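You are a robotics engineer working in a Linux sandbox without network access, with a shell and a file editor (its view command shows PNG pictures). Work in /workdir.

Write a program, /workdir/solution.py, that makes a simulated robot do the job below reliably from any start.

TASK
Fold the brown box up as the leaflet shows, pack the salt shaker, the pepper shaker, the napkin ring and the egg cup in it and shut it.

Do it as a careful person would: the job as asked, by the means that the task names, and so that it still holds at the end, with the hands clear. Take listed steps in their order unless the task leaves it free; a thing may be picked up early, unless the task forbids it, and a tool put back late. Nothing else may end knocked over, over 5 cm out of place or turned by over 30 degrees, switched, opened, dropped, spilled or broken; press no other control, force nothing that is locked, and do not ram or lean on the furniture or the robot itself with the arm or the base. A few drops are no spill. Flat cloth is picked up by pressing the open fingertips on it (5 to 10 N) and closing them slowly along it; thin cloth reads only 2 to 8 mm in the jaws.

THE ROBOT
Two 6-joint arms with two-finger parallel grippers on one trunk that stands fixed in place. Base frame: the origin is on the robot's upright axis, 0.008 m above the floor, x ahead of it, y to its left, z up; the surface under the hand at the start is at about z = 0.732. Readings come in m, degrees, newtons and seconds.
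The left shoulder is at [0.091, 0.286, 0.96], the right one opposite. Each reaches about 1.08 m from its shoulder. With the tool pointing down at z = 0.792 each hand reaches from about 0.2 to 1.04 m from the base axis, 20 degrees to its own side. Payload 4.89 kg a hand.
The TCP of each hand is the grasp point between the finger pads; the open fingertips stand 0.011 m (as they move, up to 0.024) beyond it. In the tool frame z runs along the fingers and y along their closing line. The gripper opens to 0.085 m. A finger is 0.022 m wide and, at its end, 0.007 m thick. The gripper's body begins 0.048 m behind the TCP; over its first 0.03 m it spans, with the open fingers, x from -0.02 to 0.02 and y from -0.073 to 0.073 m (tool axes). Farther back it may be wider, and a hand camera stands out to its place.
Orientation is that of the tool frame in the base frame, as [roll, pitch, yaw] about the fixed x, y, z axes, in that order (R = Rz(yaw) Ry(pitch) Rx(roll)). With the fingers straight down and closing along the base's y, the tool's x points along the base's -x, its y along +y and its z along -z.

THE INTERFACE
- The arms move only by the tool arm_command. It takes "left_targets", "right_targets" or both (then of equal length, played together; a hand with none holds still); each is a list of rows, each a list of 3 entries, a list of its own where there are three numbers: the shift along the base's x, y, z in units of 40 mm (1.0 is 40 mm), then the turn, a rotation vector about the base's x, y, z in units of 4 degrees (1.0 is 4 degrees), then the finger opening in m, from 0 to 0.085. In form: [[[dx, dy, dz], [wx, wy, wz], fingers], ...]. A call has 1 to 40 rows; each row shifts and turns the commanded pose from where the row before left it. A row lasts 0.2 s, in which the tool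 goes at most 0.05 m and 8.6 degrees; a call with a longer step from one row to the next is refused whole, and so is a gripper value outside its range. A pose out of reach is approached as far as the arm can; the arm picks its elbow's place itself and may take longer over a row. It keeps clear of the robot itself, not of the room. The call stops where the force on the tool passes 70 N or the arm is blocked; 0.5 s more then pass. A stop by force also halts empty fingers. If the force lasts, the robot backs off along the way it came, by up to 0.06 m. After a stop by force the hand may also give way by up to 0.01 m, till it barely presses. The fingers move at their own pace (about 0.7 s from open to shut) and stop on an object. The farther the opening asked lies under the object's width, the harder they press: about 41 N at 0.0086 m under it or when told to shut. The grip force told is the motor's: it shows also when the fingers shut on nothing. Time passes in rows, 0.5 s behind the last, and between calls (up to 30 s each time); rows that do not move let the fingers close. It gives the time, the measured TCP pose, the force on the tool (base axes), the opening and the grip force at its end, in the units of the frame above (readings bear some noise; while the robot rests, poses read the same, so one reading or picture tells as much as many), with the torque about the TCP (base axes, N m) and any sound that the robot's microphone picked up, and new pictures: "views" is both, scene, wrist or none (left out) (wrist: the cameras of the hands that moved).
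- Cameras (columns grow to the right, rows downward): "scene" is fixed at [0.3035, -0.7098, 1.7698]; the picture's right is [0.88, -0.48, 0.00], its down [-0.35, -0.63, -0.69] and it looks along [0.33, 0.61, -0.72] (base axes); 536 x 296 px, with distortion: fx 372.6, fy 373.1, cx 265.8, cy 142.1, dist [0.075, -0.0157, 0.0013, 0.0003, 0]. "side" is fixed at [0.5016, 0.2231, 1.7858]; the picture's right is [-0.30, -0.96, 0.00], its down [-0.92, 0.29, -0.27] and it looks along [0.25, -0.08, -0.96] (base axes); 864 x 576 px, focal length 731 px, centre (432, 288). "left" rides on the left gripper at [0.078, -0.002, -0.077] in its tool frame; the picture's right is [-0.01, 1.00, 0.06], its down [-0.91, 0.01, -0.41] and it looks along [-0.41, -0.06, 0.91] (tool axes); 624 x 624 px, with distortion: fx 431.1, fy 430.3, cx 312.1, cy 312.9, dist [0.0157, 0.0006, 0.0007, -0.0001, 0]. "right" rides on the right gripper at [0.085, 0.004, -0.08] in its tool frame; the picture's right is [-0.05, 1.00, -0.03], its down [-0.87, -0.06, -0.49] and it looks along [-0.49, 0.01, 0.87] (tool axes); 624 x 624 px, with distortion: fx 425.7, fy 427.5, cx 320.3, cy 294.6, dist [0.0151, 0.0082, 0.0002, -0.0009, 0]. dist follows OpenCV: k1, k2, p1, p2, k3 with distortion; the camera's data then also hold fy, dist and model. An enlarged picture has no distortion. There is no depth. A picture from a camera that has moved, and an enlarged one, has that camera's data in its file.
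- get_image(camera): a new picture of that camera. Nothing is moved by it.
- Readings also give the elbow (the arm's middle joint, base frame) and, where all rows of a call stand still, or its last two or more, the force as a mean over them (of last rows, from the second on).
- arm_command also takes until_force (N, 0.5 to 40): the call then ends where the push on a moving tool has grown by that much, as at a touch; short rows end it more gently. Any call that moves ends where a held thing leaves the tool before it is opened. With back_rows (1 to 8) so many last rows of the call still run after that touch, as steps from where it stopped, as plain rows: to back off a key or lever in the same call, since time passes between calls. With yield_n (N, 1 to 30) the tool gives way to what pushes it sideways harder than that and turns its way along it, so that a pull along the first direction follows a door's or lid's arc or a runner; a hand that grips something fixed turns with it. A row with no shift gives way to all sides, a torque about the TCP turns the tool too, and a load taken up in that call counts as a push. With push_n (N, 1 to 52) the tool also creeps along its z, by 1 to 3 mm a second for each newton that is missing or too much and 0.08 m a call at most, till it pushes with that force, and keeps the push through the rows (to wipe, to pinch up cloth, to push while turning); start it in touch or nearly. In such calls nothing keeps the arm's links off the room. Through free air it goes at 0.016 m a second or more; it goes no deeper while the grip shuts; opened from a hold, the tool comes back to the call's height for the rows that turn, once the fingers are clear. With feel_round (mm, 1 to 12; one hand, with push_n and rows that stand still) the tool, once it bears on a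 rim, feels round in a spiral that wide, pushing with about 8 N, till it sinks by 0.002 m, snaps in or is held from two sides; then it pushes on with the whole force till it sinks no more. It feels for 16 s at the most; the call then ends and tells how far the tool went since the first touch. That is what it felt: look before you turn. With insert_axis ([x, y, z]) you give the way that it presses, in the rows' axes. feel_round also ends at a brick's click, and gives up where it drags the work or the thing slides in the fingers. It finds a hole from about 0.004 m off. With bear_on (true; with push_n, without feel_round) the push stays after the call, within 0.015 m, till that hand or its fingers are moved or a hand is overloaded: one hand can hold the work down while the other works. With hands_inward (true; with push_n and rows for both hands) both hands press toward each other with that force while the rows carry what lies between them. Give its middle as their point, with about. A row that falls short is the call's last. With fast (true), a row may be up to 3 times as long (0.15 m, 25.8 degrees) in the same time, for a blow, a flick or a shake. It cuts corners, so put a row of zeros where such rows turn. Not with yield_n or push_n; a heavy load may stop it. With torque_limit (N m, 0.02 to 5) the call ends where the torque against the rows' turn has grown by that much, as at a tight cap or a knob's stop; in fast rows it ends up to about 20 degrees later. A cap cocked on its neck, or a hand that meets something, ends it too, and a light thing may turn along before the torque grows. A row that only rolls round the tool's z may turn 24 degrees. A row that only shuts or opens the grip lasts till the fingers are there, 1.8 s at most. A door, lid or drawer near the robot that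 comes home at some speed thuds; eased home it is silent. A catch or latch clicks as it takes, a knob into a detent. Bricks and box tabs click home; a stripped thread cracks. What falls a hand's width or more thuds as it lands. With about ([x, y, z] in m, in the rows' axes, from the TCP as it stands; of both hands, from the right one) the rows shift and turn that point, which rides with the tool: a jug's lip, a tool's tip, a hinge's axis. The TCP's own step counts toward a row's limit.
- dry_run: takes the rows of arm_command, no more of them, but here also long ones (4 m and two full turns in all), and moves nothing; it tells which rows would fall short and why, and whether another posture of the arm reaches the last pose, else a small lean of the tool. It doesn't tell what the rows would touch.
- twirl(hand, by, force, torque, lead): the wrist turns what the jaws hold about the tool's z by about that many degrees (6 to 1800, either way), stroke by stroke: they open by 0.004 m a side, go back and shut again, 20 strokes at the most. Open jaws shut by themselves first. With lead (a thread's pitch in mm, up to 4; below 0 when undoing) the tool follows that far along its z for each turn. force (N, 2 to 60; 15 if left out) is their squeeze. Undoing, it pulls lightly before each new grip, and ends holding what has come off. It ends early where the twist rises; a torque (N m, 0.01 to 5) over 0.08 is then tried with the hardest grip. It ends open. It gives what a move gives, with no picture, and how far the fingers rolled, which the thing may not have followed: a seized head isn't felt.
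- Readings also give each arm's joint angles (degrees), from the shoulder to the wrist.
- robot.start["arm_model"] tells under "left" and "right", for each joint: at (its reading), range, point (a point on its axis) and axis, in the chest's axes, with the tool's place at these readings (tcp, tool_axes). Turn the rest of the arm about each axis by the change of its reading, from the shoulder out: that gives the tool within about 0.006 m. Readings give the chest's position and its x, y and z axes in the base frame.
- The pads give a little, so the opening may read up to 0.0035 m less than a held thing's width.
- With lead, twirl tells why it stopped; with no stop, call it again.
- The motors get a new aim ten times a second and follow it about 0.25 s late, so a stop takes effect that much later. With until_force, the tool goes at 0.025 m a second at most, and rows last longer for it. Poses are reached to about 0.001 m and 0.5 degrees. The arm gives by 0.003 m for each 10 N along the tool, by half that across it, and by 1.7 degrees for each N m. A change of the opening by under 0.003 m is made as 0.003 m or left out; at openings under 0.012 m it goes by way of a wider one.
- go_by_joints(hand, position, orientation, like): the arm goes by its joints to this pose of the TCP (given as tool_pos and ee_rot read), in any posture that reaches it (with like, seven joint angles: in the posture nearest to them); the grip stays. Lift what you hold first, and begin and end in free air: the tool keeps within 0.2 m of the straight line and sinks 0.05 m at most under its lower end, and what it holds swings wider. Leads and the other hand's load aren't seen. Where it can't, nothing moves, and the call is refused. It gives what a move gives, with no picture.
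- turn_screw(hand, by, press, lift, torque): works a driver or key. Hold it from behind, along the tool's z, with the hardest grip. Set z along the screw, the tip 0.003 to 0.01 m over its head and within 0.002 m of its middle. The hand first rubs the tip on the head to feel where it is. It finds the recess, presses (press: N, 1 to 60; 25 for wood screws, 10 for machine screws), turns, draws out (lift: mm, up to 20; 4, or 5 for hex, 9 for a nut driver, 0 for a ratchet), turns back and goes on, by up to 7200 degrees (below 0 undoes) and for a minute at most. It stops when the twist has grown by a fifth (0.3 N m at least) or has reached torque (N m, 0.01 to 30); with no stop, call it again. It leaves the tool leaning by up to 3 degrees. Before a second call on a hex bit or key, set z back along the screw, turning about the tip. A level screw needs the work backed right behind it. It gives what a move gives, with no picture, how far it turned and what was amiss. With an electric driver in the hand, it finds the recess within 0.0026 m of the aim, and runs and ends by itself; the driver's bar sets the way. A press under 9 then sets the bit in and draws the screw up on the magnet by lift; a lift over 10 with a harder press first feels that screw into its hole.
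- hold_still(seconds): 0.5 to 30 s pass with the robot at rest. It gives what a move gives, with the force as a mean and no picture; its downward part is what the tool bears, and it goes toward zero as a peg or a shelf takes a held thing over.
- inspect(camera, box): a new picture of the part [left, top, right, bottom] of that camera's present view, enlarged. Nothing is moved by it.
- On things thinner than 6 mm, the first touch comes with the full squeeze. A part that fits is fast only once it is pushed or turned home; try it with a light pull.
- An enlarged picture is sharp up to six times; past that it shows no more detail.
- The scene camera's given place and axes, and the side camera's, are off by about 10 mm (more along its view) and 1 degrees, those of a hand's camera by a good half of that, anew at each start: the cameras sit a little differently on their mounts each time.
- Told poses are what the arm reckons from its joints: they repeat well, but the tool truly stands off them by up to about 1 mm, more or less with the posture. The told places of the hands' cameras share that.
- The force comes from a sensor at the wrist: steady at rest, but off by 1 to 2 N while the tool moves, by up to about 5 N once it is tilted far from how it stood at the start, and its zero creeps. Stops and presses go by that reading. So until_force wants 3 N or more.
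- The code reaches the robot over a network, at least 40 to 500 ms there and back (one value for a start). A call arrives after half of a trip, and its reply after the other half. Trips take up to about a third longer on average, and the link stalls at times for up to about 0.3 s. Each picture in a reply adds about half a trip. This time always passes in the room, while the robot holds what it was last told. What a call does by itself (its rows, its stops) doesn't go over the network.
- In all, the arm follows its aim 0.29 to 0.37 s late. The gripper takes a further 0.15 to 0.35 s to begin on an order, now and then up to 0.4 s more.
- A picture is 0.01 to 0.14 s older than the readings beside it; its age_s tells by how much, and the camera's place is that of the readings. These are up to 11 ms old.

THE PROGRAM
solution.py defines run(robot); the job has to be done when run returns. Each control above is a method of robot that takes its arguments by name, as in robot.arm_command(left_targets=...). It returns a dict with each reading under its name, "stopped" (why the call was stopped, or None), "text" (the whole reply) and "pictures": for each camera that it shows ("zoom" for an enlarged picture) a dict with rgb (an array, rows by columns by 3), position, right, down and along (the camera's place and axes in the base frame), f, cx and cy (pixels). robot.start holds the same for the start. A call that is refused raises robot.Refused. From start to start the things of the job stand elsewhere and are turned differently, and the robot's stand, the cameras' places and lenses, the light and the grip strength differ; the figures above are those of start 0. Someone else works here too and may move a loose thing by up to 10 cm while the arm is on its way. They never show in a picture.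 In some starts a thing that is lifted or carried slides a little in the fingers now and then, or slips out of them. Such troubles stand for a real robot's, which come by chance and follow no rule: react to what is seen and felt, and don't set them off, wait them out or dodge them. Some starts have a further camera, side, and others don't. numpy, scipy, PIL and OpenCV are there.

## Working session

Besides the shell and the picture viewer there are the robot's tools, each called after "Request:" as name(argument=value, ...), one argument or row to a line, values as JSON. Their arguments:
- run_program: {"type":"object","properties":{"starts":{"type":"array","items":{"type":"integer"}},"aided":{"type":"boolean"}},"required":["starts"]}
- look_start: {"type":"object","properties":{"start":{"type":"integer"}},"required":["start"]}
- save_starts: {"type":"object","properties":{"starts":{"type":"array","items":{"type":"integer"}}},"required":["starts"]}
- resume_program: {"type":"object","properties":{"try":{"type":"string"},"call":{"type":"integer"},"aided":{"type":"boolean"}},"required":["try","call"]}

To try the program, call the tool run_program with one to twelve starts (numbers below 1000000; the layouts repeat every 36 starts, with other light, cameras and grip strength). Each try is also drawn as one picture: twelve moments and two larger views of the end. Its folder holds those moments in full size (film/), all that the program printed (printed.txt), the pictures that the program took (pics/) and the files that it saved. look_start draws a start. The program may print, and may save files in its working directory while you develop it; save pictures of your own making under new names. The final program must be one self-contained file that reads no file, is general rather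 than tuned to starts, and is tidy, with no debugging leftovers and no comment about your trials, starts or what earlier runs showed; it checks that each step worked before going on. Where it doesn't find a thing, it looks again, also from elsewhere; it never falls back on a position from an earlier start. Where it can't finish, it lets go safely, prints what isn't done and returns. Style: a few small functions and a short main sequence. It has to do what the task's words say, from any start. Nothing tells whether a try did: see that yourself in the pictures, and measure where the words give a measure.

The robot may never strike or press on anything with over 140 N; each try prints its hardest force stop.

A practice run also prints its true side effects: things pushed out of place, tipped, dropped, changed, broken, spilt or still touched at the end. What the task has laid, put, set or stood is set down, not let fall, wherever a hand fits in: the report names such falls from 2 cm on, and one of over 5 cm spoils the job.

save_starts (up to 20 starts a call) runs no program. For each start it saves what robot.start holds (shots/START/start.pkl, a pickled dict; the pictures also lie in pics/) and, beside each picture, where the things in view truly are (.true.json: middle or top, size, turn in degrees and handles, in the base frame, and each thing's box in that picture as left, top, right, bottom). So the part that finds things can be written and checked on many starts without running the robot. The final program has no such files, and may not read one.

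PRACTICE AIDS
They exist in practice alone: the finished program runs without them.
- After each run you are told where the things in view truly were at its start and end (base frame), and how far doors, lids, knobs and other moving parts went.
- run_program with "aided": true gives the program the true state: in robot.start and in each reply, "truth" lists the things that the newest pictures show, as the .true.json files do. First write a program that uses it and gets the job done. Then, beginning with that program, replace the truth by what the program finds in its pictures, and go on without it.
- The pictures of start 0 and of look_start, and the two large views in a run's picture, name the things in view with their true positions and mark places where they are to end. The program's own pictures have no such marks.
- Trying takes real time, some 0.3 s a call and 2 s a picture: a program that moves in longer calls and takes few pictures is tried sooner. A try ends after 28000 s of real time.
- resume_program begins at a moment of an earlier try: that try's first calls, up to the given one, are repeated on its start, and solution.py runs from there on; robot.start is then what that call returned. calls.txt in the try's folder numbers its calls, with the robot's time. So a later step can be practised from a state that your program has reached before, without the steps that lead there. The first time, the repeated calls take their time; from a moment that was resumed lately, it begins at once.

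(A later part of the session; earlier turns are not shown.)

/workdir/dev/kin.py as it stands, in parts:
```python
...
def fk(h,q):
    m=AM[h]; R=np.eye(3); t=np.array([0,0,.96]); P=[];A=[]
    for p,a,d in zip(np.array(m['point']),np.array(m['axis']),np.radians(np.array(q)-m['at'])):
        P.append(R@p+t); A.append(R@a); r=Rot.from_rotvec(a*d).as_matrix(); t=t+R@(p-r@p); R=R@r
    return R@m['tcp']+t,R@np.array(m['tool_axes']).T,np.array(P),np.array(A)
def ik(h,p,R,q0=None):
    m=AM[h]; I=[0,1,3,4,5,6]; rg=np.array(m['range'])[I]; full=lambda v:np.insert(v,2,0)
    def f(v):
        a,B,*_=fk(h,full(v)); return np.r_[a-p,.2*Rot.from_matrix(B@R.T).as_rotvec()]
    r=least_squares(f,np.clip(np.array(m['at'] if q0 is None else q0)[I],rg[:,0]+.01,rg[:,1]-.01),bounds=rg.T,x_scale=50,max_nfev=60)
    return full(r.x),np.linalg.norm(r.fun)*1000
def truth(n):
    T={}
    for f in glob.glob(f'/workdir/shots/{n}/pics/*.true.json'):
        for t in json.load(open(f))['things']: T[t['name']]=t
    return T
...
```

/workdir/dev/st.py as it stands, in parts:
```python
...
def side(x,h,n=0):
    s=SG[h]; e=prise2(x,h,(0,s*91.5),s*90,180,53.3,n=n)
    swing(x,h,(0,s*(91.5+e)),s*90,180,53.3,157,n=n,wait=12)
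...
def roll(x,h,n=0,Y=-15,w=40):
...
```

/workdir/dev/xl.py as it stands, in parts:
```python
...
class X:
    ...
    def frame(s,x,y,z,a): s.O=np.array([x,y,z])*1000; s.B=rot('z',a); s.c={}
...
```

View /workdir/dev/a.png

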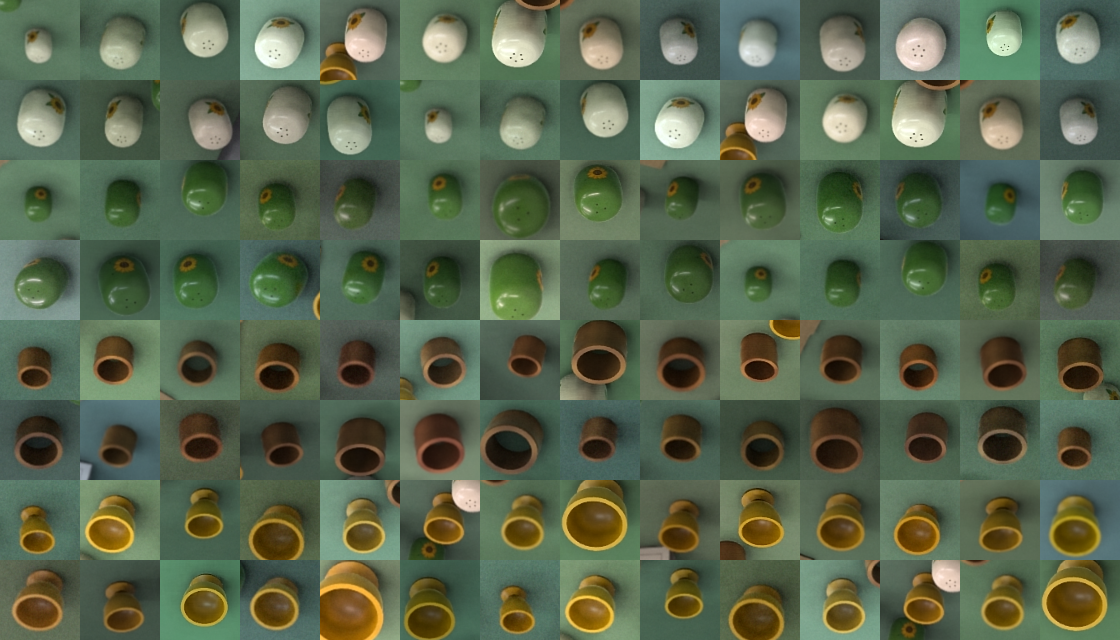

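```bash
cd /workdir && cat runs/*/printed.txt | grep '   >' | sed 's/[0-9.]\+/N/g' | sort | uniq -c | sort -rn | cut -c1-300 | head -20; grep -h -A3 "pressed" runs/*/printed.txt | head -20; nproc; free -g | head -2
```

```text
      7    > right joints allow a turn about the tool's z of: [N, -N]
      3    > left joints allow a turn about the tool's z of: [N, -N]
      2    > right joints allow a turn about the tool's z of: [N, -N] | stopped in row N (right hand): the force on the tool changed by as much as was asked; the commanded pose now lies on the row's line, as far along as the tool got
      2    > right hand out of reach, approached as far as the arm can: row N (row N: joint N at its end (N is at the shoulder); short by N m and N degrees)
      1    > stops so far: N, the hardest at N N | stopped in row N (right hand): the force on the tool passed its limit at N N (the readings are from after the stop); the commanded pose is now the measured one
      1    > stops so far: N, the hardest at N N
      1    > stopped in row N (left hand): the held thing left the tool; the commanded pose is now the measured one
      1    > left joints allow a turn about the tool's z of: [N, -N] | stopped in row N (left hand): the force on the tool changed by as much as was asked; the commanded pose now lies on the row's line, as far along as the tool got
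      1    > left joints allow a turn about the tool's z of: [N, -N] | right joints allow a turn about the tool's z of: [N, -N]
      1    > heard: click, click
pressed r [-0.3  0.1  2.7] F[-2.5 -1.6 10.1]  box [0.3 0.  2. ] 90.0 0
dragged r [-65.5 -70.4   2.2] F[2.8 2.5 8.6]  box [-58.5 -59.2   2. ] 88.0 0
[608.  11. 738.] 88.0
edge r [ 60.4 -59.2   6.8] F[ 0.3 -3.7  6.1]  box [0. 0. 2.] 88.0 0
--
pressed l [-1.9 -0.4  3. ] F[-2.9 -0.5 12.3]  box [1. 0. 2.] 88.0 0
dragged l [ -4.8 -28.7   2.4] F[ 0.5  3.8 11.5]  box [-13.1 -26.5   2. ] 94.0 0
   > stopped in row 3 (left hand): the held thing left the tool; the commanded pose is now the measured one
[594. -15. 738.] 94.0
--
pressed l [59.4 59.2  3.4] F[-2.2  0.7  8.6] r [-220.7  -59.5    2.8] F[-1.5 -2.   9.9]  box [0.3 0.  2. ] 90.0 0
dragged l [ 13.6 -10.1   3.5] F[1.2 3.2 8.9] r [-266.8 -129.1    2.8] F[ 3.3  4.  10.7]  box [-39.5 -60.1   2. ] 90.0 0
[628.  11. 738.] 90.0
edge r [   0.1 -119.     4.2] F[ 0.9 -4.5  0. ]  box [0. 0. 2.] 90.0 0
--
pressed l [58.6 59.   3.2] F[-11.3   4.6  37. ] r [-219.3  -60.6    3. ] F[-2.2 -3.2  9.7]  box [ 2. -0.  2.] 90.0 0
   > stops so far: 1, the hardest at 115 N | stopped in row 8 (right hand): the force on the tool passed its limit at 115 N (the readings are from after the stop); the commanded pose is now the measured one
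dragged l [14.6 92.1  3.6] F[-1.9  0.2  3.7] r [-147.2 -166.1    0.2] F[ 0.4  0.5 -0.2] ls=59 box [-26.9  22.1   2. ] 102.0 0
   > stops so far: 1, the hardest at 115 N
--
2
               total        used        free      shared  buff/cache   available
Mem:               3           0           3           0           0           3
```

```bash
mkdir -p /workdir/src && cd /workdir && cat > src/a_core.py <<'EOF'
"""Folds a mailer box from its flat blank, packs four table things in it and shuts it.

Lengths are in mm, angles in degrees and forces in N. The box's frame lies on the table under the
middle of its floor, with x toward its front wall.
"""
from collections import namedtuple

import cv2
import numpy as np
from scipy import ndimage
from scipy.optimize import least_squares
from scipy.spatial.transform import Rotation

# The blank: card thickness, creases of the floor, and lengths of the panels from their creases.
CARD = 3.2
FLOOR_X, FLOOR_Y, EAR_X, WING_Y = 86.6, 91.5, 83.2, 87
WALL, WALL_TOP, LID, WING, FLAP = 53.1, 6.7, 163, 45, 44.4
HALF_OUTLINE = [(196.5, 33), (199, 34), (199, 67), (196.5, 68), (196.5, 87), (146.4, 90), (139.7, 90), (139.7, 93),
                (141.8, 94.5), (141.8, 133), (121.8, 143), (83.2, 143), (83.2, 144.8), (-83.2, 144.8), (-83.2, 143),
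                (-121.8, 143), (-141.8, 133), (-141.8, 94.5), (-139.6, 93), (-139.6, 87), (-144.6, 87), (-146.6, 96),
                (-152.6, 105), (-161.6, 114), (-174.6, 123), (-194.6, 132), (-278.6, 132), (-296.6, 87), (-302.6, 87),
                (-302.6, 83), (-347, 72)]
BLANK = [np.array([(x, y, 2.7) for x, y in HALF_OUTLINE] + [(x, -y, 2.7) for x, y in HALF_OUTLINE[::-1]])]

Pose = namedtuple("Pose", "tip axes gap")  # middle of the fingertips, tool axes, jaw opening


class Failed(Exception):
    """A step did not work and could not be put right."""


# ---------------------------------------------------------------- geometry

def vec(*values):
    return np.array(values, float)


def unit(angle):
    return vec(np.cos(np.radians(angle)), np.sin(np.radians(angle)))


def turn(axis, angle):
    return Rotation.from_euler(axis, angle, degrees=True).as_matrix()


def hand(camera, lean=0, toward=0):
    """Tool axes with the fingers down, the camera on one heading and the wrist leant toward another."""
    return turn("z", toward) @ turn("y", lean) @ turn("z", camera - toward) @ np.diag([1.0, -1, -1])


def tip_length(gap):
    """How far the fingertips stand beyond the TCP at this opening."""
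    return np.sqrt(57.5 ** 2 - (gap / 2 - 5.7) ** 2) - 33


class Frame:
    """A level frame, given in the robot's base frame."""

    def __init__(self, x=0, y=0, z=0, yaw=0):
        self.origin, self.yaw, self.axes = vec(x, y, z), yaw, turn("z", yaw)

    def out(self, points):
        return np.asarray(points, float) @ self.axes.T + self.origin

    def into(self, points):
        return (points - self.origin) @ self.axes

    def child(self, x, y, yaw=0):
        return Frame(*self.out((x, y, 0)), self.yaw + yaw)

    def pose(self, tip, axes, gap):
        return Pose(self.out(tip), self.axes @ axes, gap)


# ---------------------------------------------------------------- arms

class Rig:
    """The robot with its newest readings."""

    def __init__(self, robot):
        self.robot, self.state = robot, robot.start
        self.left, self.right = self.arms = Arm(self, "left", 1), Arm(self, "right", -1)

    def move(self, paths, step=40, **options):
        """Plays equally long lists of poses, one for each arm; returns why the robot stopped, if it did."""
        rows = {arm: [] for arm in paths}
        for goals in zip(*paths.values()):
            count = max(arm.rows_needed(goal, step) for arm, goal in zip(paths, goals))
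            for arm, goal in zip(paths, goals):
                rows[arm] += arm.rows_to(goal, count)
        for first in range(0, len(rows[arm]), 40):
            self.state = self.robot.arm_command(
                **{arm.name + "_targets": rows[arm][first:first + 40] for arm in paths}, **options)
            if self.state["stopped"]:
                for arm in paths:
                    arm.resync()
                break
        return self.state["stopped"]

    def wait(self, seconds):
        self.state = self.robot.hold_still(seconds=seconds)


class Arm:
    """One arm with its commanded pose and what is known of its camera."""

    def __init__(self, rig, name, side):
        self.rig, self.name, self.side = rig, name, side
        self.aim = self.measured()
        self.mount_error = np.zeros(6)
        self.table_colour = None

    def measured(self):
        state = self.rig.state
        axes = turn("xyz", state[self.name + "_ee_rot"])
        gap = float(np.clip(state[self.name + "_width"] * 1000, 0, 85))
        return Pose(vec(*state[self.name + "_tool_pos"]) * 1000 + axes[:, 2] * tip_length(gap), axes, gap)

    def force(self):
        return vec(*self.rig.state[self.name + "_force"])

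    def resync(self):
        tip, axes, gap = self.measured()
        self.aim = Pose(tip + axes[:, 2] * (tip_length(self.aim.gap) - tip_length(gap)), axes, self.aim.gap)

    def rows_needed(self, goal, step):
        angle = np.degrees(Rotation.from_matrix(goal.axes @ self.aim.axes.T).magnitude())
        way = np.linalg.norm(goal.tip - self.aim.tip)
        return int(max(way / step, angle / 8, abs(goal.gap - self.aim.gap) / 25) - 1e-6) + 1

    def rows_to(self, goal, count):
        """Rows that take the fingertips straight to the goal, which becomes the commanded pose."""
        start, self.aim = self.aim, goal
        spin = Rotation.from_matrix(goal.axes @ start.axes.T).as_rotvec()
        along = Rotation.from_rotvec(np.linspace(0, spin, count + 1)).apply(start.axes[:, 2])
        lengths = tip_length(np.linspace(start.gap, goal.gap, count + 1))
        tcp = np.linspace(start.tip, goal.tip, count + 1) - along * lengths[:, None]
        return [[(shift / 40).tolist(), (np.degrees(spin) / count / 4).tolist(), float(goal.gap) / 1000]
                for shift in np.diff(tcp, axis=0)]

    def go(self, *poses, **options):
        return self.rig.move({self: poses}, **options)

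    def shift(self, by, **options):
        return self.go(self.aim._replace(tip=self.aim.tip + by), **options)

    def set_gap(self, gap):
        self.go(*[self.aim._replace(gap=gap)] * 3)
        return self.measured().gap

    def look(self):
        return View(self, self.rig.robot.get_image(camera=self.name)["pictures"][self.name])

    def wrist(self, tip, axes):
        """Where the forearm ends for these fingertip places, and how far that is from the shoulder."""
        shoulder = vec(*self.rig.robot.start["arm_model"][self.name]["point"][0][:2], self.rig.state["chest position"][2])
        centre = tip - 162 * axes[:, 2] - shoulder * 1000
        heading = (np.arctan2(centre[..., 1], centre[..., 0])
                   + self.side * np.arcsin(134 / np.hypot(centre[..., 0], centre[..., 1])))
        across = np.stack([-np.sin(heading), np.cos(heading), 0 * heading], -1)
        ahead = np.cross(axes[:, 2], across)
        end = centre + self.side * 134 * across - 100 * ahead / np.linalg.norm(ahead, axis=-1, keepdims=True)
        return end + shoulder * 1000, np.linalg.norm(end, axis=-1)


def raised(pose, by):
    return pose._replace(tip=pose.tip + (0, 0, by))


EOF
cat > src/b_vision.py <<'EOF'
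# ---------------------------------------------------------------- seeing the table and the box

CELL = 5
GRID = np.stack(np.meshgrid(np.arange(100, 1300, CELL), np.arange(-650, 950, CELL), indexing="ij"), -1).astype(float)


def level(points, z):
    return np.concatenate([points[..., :2], np.full(points.shape[:-1] + (1,), z)], -1)


def lookup(chart, points):
    """Values of a chart over GRID at these places."""
    cells = np.moveaxis((points[..., :2] - GRID[0, 0]) / CELL, -1, 0)
    return ndimage.map_coordinates(chart, cells, order=1, mode="nearest")


class View:
    """A picture of a hand's camera, its colours taken relative to the table's."""

    def __init__(self, arm, picture):
        self.arm, self.picture = arm, picture
        self.axes = np.array([picture[key] for key in ("right", "down", "along")]).T
        self.place = vec(*picture["position"]) * 1000
        red, green, blue = np.log(cv2.GaussianBlur(np.float32(picture["rgb"]), (0, 0), 1.2) + 4).transpose(2, 0, 1)
        colour = np.dstack([red - green, blue - green, green])
        red, blue, light = (colour - self.table_colour(colour[::4, ::4].reshape(-1, 3))).transpose(2, 0, 1)
        self.warmth = np.expm1(red) * np.exp(light)
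        self.table = (abs(red) < 0.11) & (abs(blue) < 0.13) & (light > -0.7)
        self.card = (red > 0.2) & (red - blue > 0.3) & (blue > -0.42) & (light > -0.75)
        self.colour = red, blue, light

    def table_colour(self, colours):
        colours = colours[colours[:, 2] > np.median(colours[:, 2]) - 0.5]
        if self.arm.table_colour is None:
            greenness = -colours[:, 0] - colours[:, 1]
            self.arm.table_colour = np.median(colours[greenness > np.percentile(greenness, 90) - 0.1], 0)
        alike = np.linalg.norm(colours[:, :2] - self.arm.table_colour[:2], axis=1) < 0.1
        return np.median(colours[alike], 0) if alike.sum() > 300 else self.arm.table_colour

    def project(self, points):
        picture, error = self.picture, self.arm.mount_error
        seen = ((points - self.place) @ self.axes + error[:3]) @ turn("xyz", error[3:])
        x, y = np.moveaxis(np.clip(seen[..., :2] / np.maximum(seen[..., 2:], 1), -1.2, 1.2), -1, 0)
        k1, k2, p1, p2, k3 = picture.get("dist", np.zeros(5))
        r = x * x + y * y
        gain = 1 + r * (k1 + r * (k2 + r * k3)) + 2 * (p1 * y + p2 * x)
        return np.stack([picture["f"] * (x * gain + p2 * r) + picture["cx"],
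                         picture.get("fy", picture["f"]) * (y * gain + p1 * r) + picture["cy"]], -1)

    def sample(self, image, points):
        """The image's values where these points show, and 0 for those outside it."""
        pixels = np.moveaxis(self.project(points)[..., ::-1], -1, 0)
        return ndimage.map_coordinates(np.float32(image), pixels, order=1)

    def cast(self, points, z):
        """Where the lines of sight through these points meet the height z."""
        return self.place + (points - self.place) * (self.place[2] - z) / (self.place[2] - points[..., 2:])

    def silhouette(self, shape, box, cell):
        """The part of the table that the shape hides, as a square chart centred on the box."""
        half = round(380 / cell)
        chart = np.zeros((2 * half + 1, 2 * half + 1), np.uint8)
        for panel in shape:
            corners = (self.cast(box.out(panel), box.origin[2]) - box.origin)[:, 1::-1] / cell + half
            cv2.fillPoly(chart, [np.int32(corners * 16)], 1, shift=4)
        return chart


def chart_of(views, kind, z):
    """In how many views each cell of GRID shows this kind of surface."""
    return sum(view.sample(getattr(view, kind), level(GRID, z)) for view in views)


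def find_table(views, z):
    """The frame of the table's near corner at the wall, with x along the wall."""
    top = ndimage.binary_opening(chart_of(views, "table", z) > 0.5, np.ones((3, 3)))
    labels, _ = ndimage.label(top)
    cells = GRID[top & (np.bincount(labels.ravel())[labels] > 1000)]
    outline = cv2.convexHull(np.float32(cells))[:, 0]
    rim = np.concatenate([np.linspace(a, b, int(np.linalg.norm(b - a) / CELL))
                          for a, b in zip(outline, np.roll(outline, 1, 0))])

    def corner(yaw):
        x, y, _ = Frame(yaw=yaw).into(level(rim, z)).T
        support = np.exp((x.min() - x) / 8).sum() + np.exp((y - y.max()) / 8).sum()
        return support, Frame(z=z, yaw=yaw).child(x.min(), y.max())
    return max(map(corner, np.arange(-30, 30, 0.5)), key=lambda found: found[0])[1]


def search_box(views, shape, near, yaws, table):
    """The pose in which the shape covers the most card and the least bare table."""
    z = near.origin[2]
    x, y, _ = np.moveaxis(table.into(level(GRID, z)), -1, 0)
    votes = np.clip(chart_of(views, "card", z) - chart_of(views, "table", z), -1, 1) * (x > 0) * (y < 0)

    def best_place(yaw):
        outline = views[0].silhouette(shape, Frame(*near.origin, yaw), CELL)
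        score = cv2.filter2D(np.float32(votes), -1, np.float32(outline), borderType=cv2.BORDER_CONSTANT)
        return score.max(), Frame(*GRID.reshape(-1, 2)[score.argmax()], z, yaw)
    return max(map(best_place, yaws), key=lambda found: found[0])[1]


def match_edges(view, shape, box, reach):
    """Points of the shape's outline, the card's edges found near them and their normals in the picture."""
    z = box.origin[2]
    sides = [np.linspace(a, b, int(np.linalg.norm(b - a) / 5) + 2)[1:]
             for panel in shape for a, b in zip(panel, np.roll(panel, 1, 0))]
    points = box.out(np.concatenate([side[:-1] for side in sides]))
    feet = view.cast(points, z)
    along = view.cast(box.out(np.concatenate([side[1:] for side in sides])), z) - feet
    along /= np.linalg.norm(along, axis=1, keepdims=True) + 1e-9
    normals = np.cross(along, (0, 0, 1))
    outline = view.silhouette(shape, box, 1).astype(int)
    behind, ahead = (ndimage.map_coordinates(outline, (feet + d * normals - box.origin)[:, :2].T + 380, order=0)
                     for d in (-3, 3))
    normals *= (behind - ahead)[:, None]
    rays = feet[:, None] + normals[:, None] * np.arange(-reach - 5, reach + 5.1, 0.5)[:, None]
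    valid = (view.sample(view.card, rays)[:, :-20] > 0.5) & (view.sample(view.table, rays)[:, 20:] > 0.5)
    fall = -ndimage.gaussian_filter1d(view.sample(view.warmth, rays), 1.5, order=1)
    kept = np.flatnonzero(valid.any(1))
    window = kept[:, None], (fall[:, 10:-10] * valid)[kept].argmax(1)[:, None] + np.arange(5, 16)
    weights = np.maximum(fall[window], 1e-6)[..., None] ** 2
    found = (rays[window] * weights).sum(1) / weights.sum(1)
    pixels = view.project(found)
    across = (view.project(found + along[kept]) - pixels)[:, ::-1] * (1, -1)
    return points[kept], pixels, across / np.linalg.norm(across, axis=1, keepdims=True)


def fit_box(views, shape, box, height_doubt=0.01, mount_doubt=0.001):
    """Lays the shape's outline on the card's edges; with doubts, also finds the table's height and the
    cameras' true mounts. Returns the box and how many points of its outline were matched."""
    arms = list(dict.fromkeys(view.arm for view in views))
    start = np.concatenate([box.origin, [box.yaw]] + [arm.mount_error for arm in arms])
    doubt = vec(50, 50, height_doubt, 20, *np.tile(vec(4, 4, 4, 0.6, 0.6, 0.6) * mount_doubt, len(arms)))

    def adopt(change):
        values = start + change * doubt
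        for arm, error in zip(arms, values[4:].reshape(-1, 6)):
            arm.mount_error = error
        return Frame(*values[:4])

    def misses(change):
        trial = adopt(change)
        return np.concatenate([change] + [((view.project(trial.out(box.into(points))) - pixels) * normals).sum(1)
                                          for view, (points, pixels, normals) in zip(views, matches)])
    change = np.zeros(len(start))
    for reach in (16, 8, 3):
        matches = [match_edges(view, shape, box, reach) for view in views]
        result = least_squares(misses, change, loss="soft_l1", f_scale=reach / 4, max_nfev=15)
        change = result.x
        box = adopt(change)
    return box, int((abs(result.fun[len(start):]) < 2.5).sum())


EOF
cat > dev/mk.sh <<'EOF'
cd /workdir; cat src/*.py > dev/sol.py
EOF
sh dev/mk.sh
cat > dev/t.py <<'EOF'
from sol import *
from kin import truth
import pickle,time,types
np.set_printoptions(precision=1,suppress=True,linewidth=200)
poses=np.load('poses.npy'); out=[]
names=['salt shaker','pepper shaker','napkin ring','egg cup']
for i in range(36):
    s=pickle.load(open(f'/workdir/shots/{i}/start.pkl','rb')); T=truth(i); z=T['brown box']['foot_top_z'][0]*1000
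    rig=Rig(types.SimpleNamespace(start=s)); t0=time.time()
    V=[View(a,s['pictures'][a.name]) for a in rig.arms]
    tab=find_table(V,z); b=search_box(V,BLANK,Frame(650,0,z),range(-180,180,4),tab); b,n=fit_box(V,BLANK,b,.01,1)
    I=np.array([T[k]['centre'] for k in names])*1000
    need=[]
    for p in I:
        ok=[(l,t) for l in range(0,61,5) for t in range(-180,-59,15) for w,r in [rig.left.wrist(p+[[0,0,0],[0,0,100]],hand(0,l,t))] if r.max()<795 and tab.into(w)[:,1].max()<-70]
        need.append(ok[0][0] if ok else 99)
    print(i,'tab',tab.origin[:2].round(),tab.yaw,'err',b.origin[:2]-poses[i,:2]*1000,'%.1f'%(b.yaw-np.degrees(poses[i,2])),n,'rel',tab.into(b.origin)[:2].round(),round(b.yaw-tab.yaw),'wall',(-tab.into(I)[:,1]).min().round(),need)
    out.append([*tab.origin,tab.yaw])
np.save('tables.npy',out); print(time.time()-t0)
EOF
cd dev && python t.py
```

```text
0 tab [461. 590.] -7.5 err [-3.2 -7.9] -0.4 364 rel [ 284. -516.] 48 wall 83.0 [5, 25, 10, 40]
1 tab [460. 505.] -14.0 err [-4.6 -1.9] -0.1 307 rel [ 322. -431.] 54 wall 85.0 [0, 15, 40, 5]
2 tab [337. 639.] -7.5 err [ 0.2 -3.8] -0.2 319 rel [ 358. -462.] 61 wall 95.0 [10, 0, 0, 30]
3 tab [391. 593.] -2.5 err [-1.5 -1. ] 0.1 127 rel [ 256. -559.] 43 wall 173.0 [0, 5, 0, 0]
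4 tab [362. 586.] -6.5 err [-9.8 -1.6] 0.3 207 rel [ 352. -480.] 7 wall 108.0 [25, 0, 0, 0]
5 tab [320. 661.] 2.0 err [ 9.  -5.7] -0.2 288 rel [ 323. -409.] 78 wall 64.0 [0, 45, 5, 0]
6 tab [461. 521.] -10.0 err [ 2.6 -5.7] 0.0 278 rel [ 431. -525.] 91 wall 148.0 [0, 0, 15, 0]
7 tab [489. 487.] -13.5 err [-0.1 -4.3] 0.5 262 rel [ 428. -520.] 83 wall 90.0 [0, 0, 40, 25]
8 tab [424. 552.] -10.0 err [-0.4 -4.6] -0.6 272 rel [ 210. -401.] 70 wall 153.0 [15, 5, 0, 5]
9 tab [255. 566.] -2.5 err [-5.3 -2.1] -0.0 242 rel [ 371. -499.] 61 wall 94.0 [0, 35, 0, 0]
10 tab [409. 559.] 2.5 err [-4.5 -0.2] 0.8 221 rel [ 228. -481.] -26 wall 219.0 [0, 99, 0, 0]
11 tab [323. 819.] 0.5 err [-7.9 -5.5] -0.1 242 rel [ 226. -557.] 24 wall 199.0 [0, 0, 0, 0]
12 tab [277. 624.] 4.5 err [-2.5  1.1] 0.3 352 rel [ 335. -382.] -12 wall 147.0 [0, 5, 5, 15]
13 tab [501. 498.] -12.5 err [-1.4  0.1] 0.4 386 rel [ 376. -385.] 81 wall 145.0 [99, 15, 20, 10]
14 tab [425. 530.] -8.5 err [ 2.  -6.8] -0.3 338 rel [ 425. -469.] 83 wall 104.0 [35, 0, 30, 0]
15 tab [316. 583.] -4.5 err [-0.6 -0. ] -0.4 217 rel [ 347. -424.] 52 wall 99.0 [0, 15, 30, 0]
16 tab [395. 588.] -1.0 err [-7.2 -1.5] -0.5 280 rel [ 278. -395.] 52 wall 113.0 [30, 10, 20, 15]
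17 tab [372. 590.] -1.0 err [-3.4 -5. ] -0.4 358 rel [ 415. -505.] 77 wall 90.0 [0, 0, 0, 40]
18 tab [497. 481.] -12.0 err [-1.4 -0.5] 0.3 299 rel [ 350. -479.] 52 wall 170.0 [5, 99, 25, 5]
19 tab [343. 571.] -8.0 err [-4.8 -6. ] -0.5 235 rel [ 330. -540.] 61 wall 83.0 [5, 0, 40, 0]
20 tab [405. 562.] -3.5 err [ 1.4 -3.8] 0.3 297 rel [ 252. -420.] 52 wall 121.0 [0, 25, 15, 0]
21 tab [301. 601.] 3.5 err [ 4.  -2.5] 360.7 322 rel [ 277. -434.] 139 wall 90.0 [10, 0, 40, 10]
22 tab [241. 723.] 7.0 err [ 2.3 -7.5] -0.2 237 rel [ 295. -490.] 59 wall 127.0 [0, 0, 0, 0]
23 tab [452. 518.] -8.5 err [8.3 4.6] -0.4 327 rel [ 367. -475.] -3 wall 123.0 [25, 0, 0, 0]
24 tab [494. 586.] -14.0 err [-3.  -3.8] -0.7 204 rel [ 311. -476.] 52 wall 98.0 [0, 25, 0, 0]
25 tab [339. 646.] -2.5 err [ 3.2 -8.1] -0.5 328 rel [ 269. -460.] 89 wall 130.0 [0, 0, 10, 0]
26 tab [346. 554.] -8.0 err [-10.9  -3.4] -0.2 220 rel [ 288. -569.] 57 wall 136.0 [0, 20, 0, 0]
27 tab [454. 624.] -4.5 err [-4.  -3.2] -0.3 273 rel [ 286. -570.] 21 wall 83.0 [35, 0, 0, 0]
28 tab [299. 558.] -3.5 err [2.6 0.1] -0.2 308 rel [ 359. -484.] 83 wall 176.0 [0, 0, 10, 0]
29 tab [393. 621.] -5.5 err [5.3 2.3] 359.4 261 rel [ 337. -512.] 96 wall 142.0 [0, 15, 0, 0]
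30 tab [494. 490.] -12.5 err [ 2. -5.] 0.2 300 rel [ 430. -518.] 88 wall 121.0 [5, 30, 99, 0]
31 tab [453. 551.] -9.0 err [-2.6 -1.5] -0.4 267 rel [ 323. -428.] 79 wall 72.0 [10, 0, 45, 0]
32 tab [474. 515.] -14.0 err [6.7 2.3] 0.1 384 rel [ 394. -522.] 99 wall 53.0 [55, 0, 20, 0]
33 tab [344. 560.] -7.0 err [-4.8 -2.4] -0.3 224 rel [ 386. -558.] 63 wall 165.0 [0, 5, 5, 0]
34 tab [270. 640.] 8.5 err [-7.3 -2.5] 0.3 203 rel [ 346. -478.] 15 wall 116.0 [0, 0, 0, 25]
35 tab [318. 551.] -6.0 err [-9.6 -5.7] -0.4 226 rel [ 328. -503.] 55 wall 120.0 [30, 0, 0, 15]
0.47972559928894043
```

Request:
save_starts(
  starts=[46,49,54,66,68,82,85,90],
)

```text
shots/46: start.pkl, pics/000_scene.true.json, pics/000_right.true.json, pics/000_left.true.json, pics/000_side.true.json
shots/49: start.pkl, pics/000_scene.true.json, pics/000_right.true.json, pics/000_left.true.json, pics/000_side.true.json
shots/54: start.pkl, pics/000_scene.true.json, pics/000_right.true.json, pics/000_left.true.json, pics/000_side.true.json
shots/66: start.pkl, pics/000_scene.true.json, pics/000_right.true.json, pics/000_left.true.json, pics/000_side.true.json
shots/68: start.pkl, pics/000_scene.true.json, pics/000_right.true.json, pics/000_left.true.json, pics/000_side.true.json
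shots/82: start.pkl, pics/000_scene.true.json, pics/000_right.true.json, pics/000_left.true.json, pics/000_side.true.json
shots/85: start.pkl, pics/000_scene.true.json, pics/000_right.true.json, pics/000_left.true.json, pics/000_side.true.json
shots/90: start.pkl, pics/000_scene.true.json, pics/000_right.true.json, pics/000_left.true.json, pics/000_side.true.json
```

```bash
cd /workdir
cat > dev/t.py <<'EOF'
from sol import *
from kin import truth
import pickle,time,types
np.set_printoptions(precision=1,suppress=True,linewidth=200)
names=['salt shaker','pepper shaker','napkin ring','egg cup']
for i in (10,46,82,13,49,85,18,54,90,30,66,32,68):
    s=pickle.load(open(f'/workdir/shots/{i}/start.pkl','rb')); T=truth(i); rig=Rig(types.SimpleNamespace(start=s))
    I=np.array([T[k]['centre'] for k in names])*1000
    print(i,T['brown box']['centre'],T['brown box']['yaw'],T['brown box']['size'],*I[:,:2],max(min((int(rig.left.wrist(p,hand(0,l,t))[1]),l,t) for l in range(0,81,5) for t in range(-270,-59,10)) for p in I))
EOF
cd dev && python t.py
```

```text
10 [0.663, 0.088, 0.738] 66.0 [0.183, 0.173, 0.003] [807. 335.] [1060.  265.] [750. 354.] [629. 345.] (831, 45, -200)
46 [0.663, 0.088, 0.738] 66.0 [0.183, 0.173, 0.003] [807. 335.] [1060.  265.] [750. 354.] [629. 345.] (831, 45, -200)
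82 [0.663, 0.088, 0.738] 66.0 [0.183, 0.173, 0.003] [807. 335.] [1060.  265.] [750. 354.] [629. 345.] (831, 45, -200)
13 [0.786, 0.041, 0.734] 158.0 [0.183, 0.173, 0.003] [996. 148.] [973. 218.] [854. 272.] [707. 286.] (795, 45, -210)
49 [0.786, 0.041, 0.734] 158.0 [0.183, 0.173, 0.003] [996. 148.] [973. 218.] [854. 272.] [707. 286.] (795, 45, -210)
85 [0.786, 0.041, 0.734] 158.0 [0.183, 0.173, 0.003] [996. 148.] [973. 218.] [854. 272.] [707. 286.] (795, 45, -210)
18 [0.741, -0.06, 0.742] 130.0 [0.183, 0.173, 0.003] [882. 211.] [1031.  194.] [958. 106.] [741. 250.] (815, 45, -200)
54 [0.741, -0.06, 0.742] 130.0 [0.183, 0.173, 0.003] [882. 211.] [1031.  194.] [958. 106.] [741. 250.] (815, 45, -200)
90 [0.741, -0.06, 0.742] 130.0 [0.183, 0.173, 0.003] [882. 211.] [1031.  194.] [958. 106.] [741. 250.] (815, 45, -200)
30 [0.8, -0.104, 0.74] 165.0 [0.183, 0.173, 0.003] [939. 167.] [866. 284.] [1041.  118.] [680. 210.] (846, 45, -200)
66 [0.8, -0.104, 0.74] 165.0 [0.183, 0.173, 0.003] [939. 167.] [866. 284.] [1041.  118.] [680. 210.] (846, 45, -210)
32 [0.723, -0.089, 0.747] 175.0 [0.183, 0.173, 0.003] [781. 384.] [818. 199.] [945. 261.] [639. 168.] (718, 45, -200)
68 [0.723, -0.089, 0.747] 175.0 [0.183, 0.173, 0.003] [781. 384.] [818. 199.] [945. 261.] [639. 168.] (718, 45, -200)
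```

```bash
cd /workdir; sed -i 's/tip - 162 \* axes/tip - 262 * axes/' src/a_core.py && sh dev/mk.sh
cat > dev/t.py <<'EOF'
from sol import *
from kin import truth,ik,fk
import pickle,time,types
np.set_printoptions(precision=1,suppress=True,linewidth=200)
names=['salt shaker','pepper shaker','napkin ring','egg cup']; TB=np.load('tables.npy')
for i in range(36):
    s=pickle.load(open(f'/workdir/shots/{i}/start.pkl','rb')); T=truth(i); rig=Rig(types.SimpleNamespace(start=s)); tab=Frame(*TB[i])
    I=np.array([T[k]['centre'] for k in names])*1000
    need=[]
    for p in I:
        ok=[(l,t) for l in range(0,61,5) for t in range(-210,-59,15) for w,r in [rig.left.wrist(p+[[0,0,0],[0,0,100]],hand(0,l,t))] if r.max()<795 and tab.into(w)[:,1].max()<-70]
        need.append(ok[0][0] if ok else 99)
    print(i,*need,sep=' ',end=' | ')
for a in rig.arms:
    R=hand(150,30,-60); p=vec(650,0,760); q,e=ik(a.name,(p-20*R[:,2])/1000,R); print(e,fk(a.name,q)[2][4]*1000,a.wrist(p,R))
EOF
cd dev && python t.py
```

```text
0 5 15 5 25 | 1 0 10 25 5 | 2 5 0 0 20 | 3 0 5 0 0 | 4 15 0 0 0 | 5 0 25 5 0 | 6 0 0 10 0 | 7 0 0 25 15 | 8 10 5 0 5 | 9 0 25 0 0 | 10 0 30 0 0 | 11 0 0 0 0 | 12 0 5 5 10 | 13 20 15 10 5 | 14 20 0 20 0 | 15 0 10 20 0 | 16 20 5 10 10 | 17 0 0 0 25 | 18 5 30 15 5 | 19 5 0 25 0 | 20 0 15 10 0 | 21 5 0 25 10 | 22 0 0 0 0 | 23 15 0 0 0 | 24 5 15 0 0 | 25 0 0 10 0 | 26 0 15 0 0 | 27 20 0 0 0 | 28 0 0 5 0 | 29 0 10 0 0 | 30 10 20 35 0 | 31 10 0 25 0 | 32 30 0 15 0 | 33 0 5 5 0 | 34 0 0 0 15 | 35 20 0 0 10 | 3.746352518601147e-05 [ 701.6   41.3 1031.7] (array([ 705.1,   47.3, 1031.6]), np.float64(748.4367167734574))
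2.784421754292726e-05 [ 651.4 -261.  1002.3] (array([ 653.1, -267.8, 1002.2]), np.float64(613.7650138094808))
```

```bash
cd /workdir && cat > src/c_place.py <<'EOF'
# ---------------------------------------------------------------- laying the blank out

def survey(rig):
    """Looks the table over from three sides; returns the views, the table's corner and the blank."""
    views = []
    for x, y, camera in ((420, 190, 180), (700, 130, 230), (600, 170, 90)):
        rig.move({arm: [Pose(vec(x, y * arm.side, 1120), hand(camera * arm.side), 85)] * 3 for arm in rig.arms})
        views += [arm.look() for arm in rig.arms]
    table = find_table(views, 740)
    box = search_box(views, BLANK, table, range(-180, 180, 4), table)
    box, matched = fit_box(views, BLANK, box, height_doubt=15, mount_doubt=1)
    if matched < 200:
        raise Failed("the flat box is not to be seen")
    return views, find_table(views, box.origin[2]), box


EOF
cat > dev/proxy.py <<'EOF'
import sys, pickle, time, traceback, numpy as np
from scipy.spatial.transform import Rotation as Rot
np.set_printoptions(precision=1,suppress=True,linewidth=200)
class Proxy:
    """logs every call with the truth to log.txt, and all replies (without pixels) to replies.pkl"""
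    def __init__(s,r):
        s.r=r; s.start=r.start; s.Refused=r.Refused; s.n=0; s.f=open('log.txt','w'); s.A={}; s.T={}; s.R=[]; s.note(r.start,'start',{})
    def write(s,t): s.f.write(t); s.f.flush()
    def flush(s): pass
    def note(s,r,name,kw):
        out=[]
        for t in r.get('truth') or []:
            n=t['name']; s.T[n]=t
            if 'now' in t:
                k,v=''.join(w[0] for w in n.split()[2:]),round(t['now'])
                if abs(s.A.get(k,0)-v)>1: out.append('%s=%d'%(k,v)); s.A[k]=v
            elif 'inside' not in n:
                v=np.array([*np.array(t['centre'])*1000,t['yaw'],t['tilt']]).round().astype(int)
                if abs(s.A.get(n,0)-v).max()>1: out.append('%s=%s'%(n.split()[0],','.join(map(str,v)))); s.A[n]=v
        st=[f.name for f in traceback.extract_stack() if f.filename.endswith('sol.py') and f.name not in('go','move','run','shift')]
        hs=[h for h in('left','right') if (h+'_targets' in kw or name=='hold_still') and h+'_force' in r]
        def tip(h):
            w=r[h+'_width']*1000; p=np.array(r[h+'_tool_pos'])*1000+Rot.from_euler('xyz',r[h+'_ee_rot'],degrees=True).as_matrix()[:,2]*(np.sqrt(57.5**2-(w/2-5.7)**2)-33)
            return '%s %.0f,%.0f,%.1f w%.0f F%.0f,%.0f,%.0f'%(h[0],*p,w,*r[h+'_force'])
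        ex=[l[:110] for l in r['text'].split('\n') if any(k in l for k in('heard','reach','stopped in','keeps','clear')) and 'as was asked' not in l]
        s.write(' '.join([str(s.n),'%.0fs'%r.get('time_s',0),'.'.join(st[-2:]),*map(tip,hs),*out,*ex,'touch'*('as was asked' in r['text'])])+'\n')
        s.R.append((name,kw,{**r,'pictures':{k:{a:b for a,b in v.items() if a!='rgb'} for k,v in (r.get('pictures') or {}).items()}},st,dict(s.T))); s.n+=1
    def __getattr__(s,name):
        def call(**kw):
            r=getattr(s.r,name)(**kw); s.note(r,name,kw); return r
        return call
def wrap(main):
    def run(robot):
        p=Proxy(robot); so=sys.stdout; sys.stdout=p
        try: main(p)
        except Exception: traceback.print_exc(file=p); so.write(traceback.format_exc()[-300:])
        finally: sys.stdout=so; pickle.dump(p.R,open('replies.pkl','wb'))
    return run
def load(folder):
    """replies with their pictures"""
    import glob, cv2
    R=pickle.load(open(folder+'/replies.pkl','rb')); F={c:sorted(glob.glob(f'{folder}/pics/*_{c}.png')) for c in('left','right')}
    for c in F:
        P=[r[2]['pictures'][c] for r in R if c in r[2]['pictures']]
        for p,f in zip(P[::-1],F[c][::-1]): p['rgb']=cv2.imread(f)[...,::-1]
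    return R
EOF
sh dev/mk.sh
cat > solution.py <<'EOF'
import sys; sys.path.insert(0,'/workdir/dev')
from sol import *
from proxy import wrap
@wrap
def run(robot):
    rig=Rig(robot); v,t,b=survey(rig); print(t.origin,t.yaw,b.origin,b.yaw,rig.left.mount_error,rig.right.mount_error)
EOF
df -h . | tail -1; du -sh runs
```

```text
/dev/vda        252G  2.0G   80G   3% /
291M	runs
```

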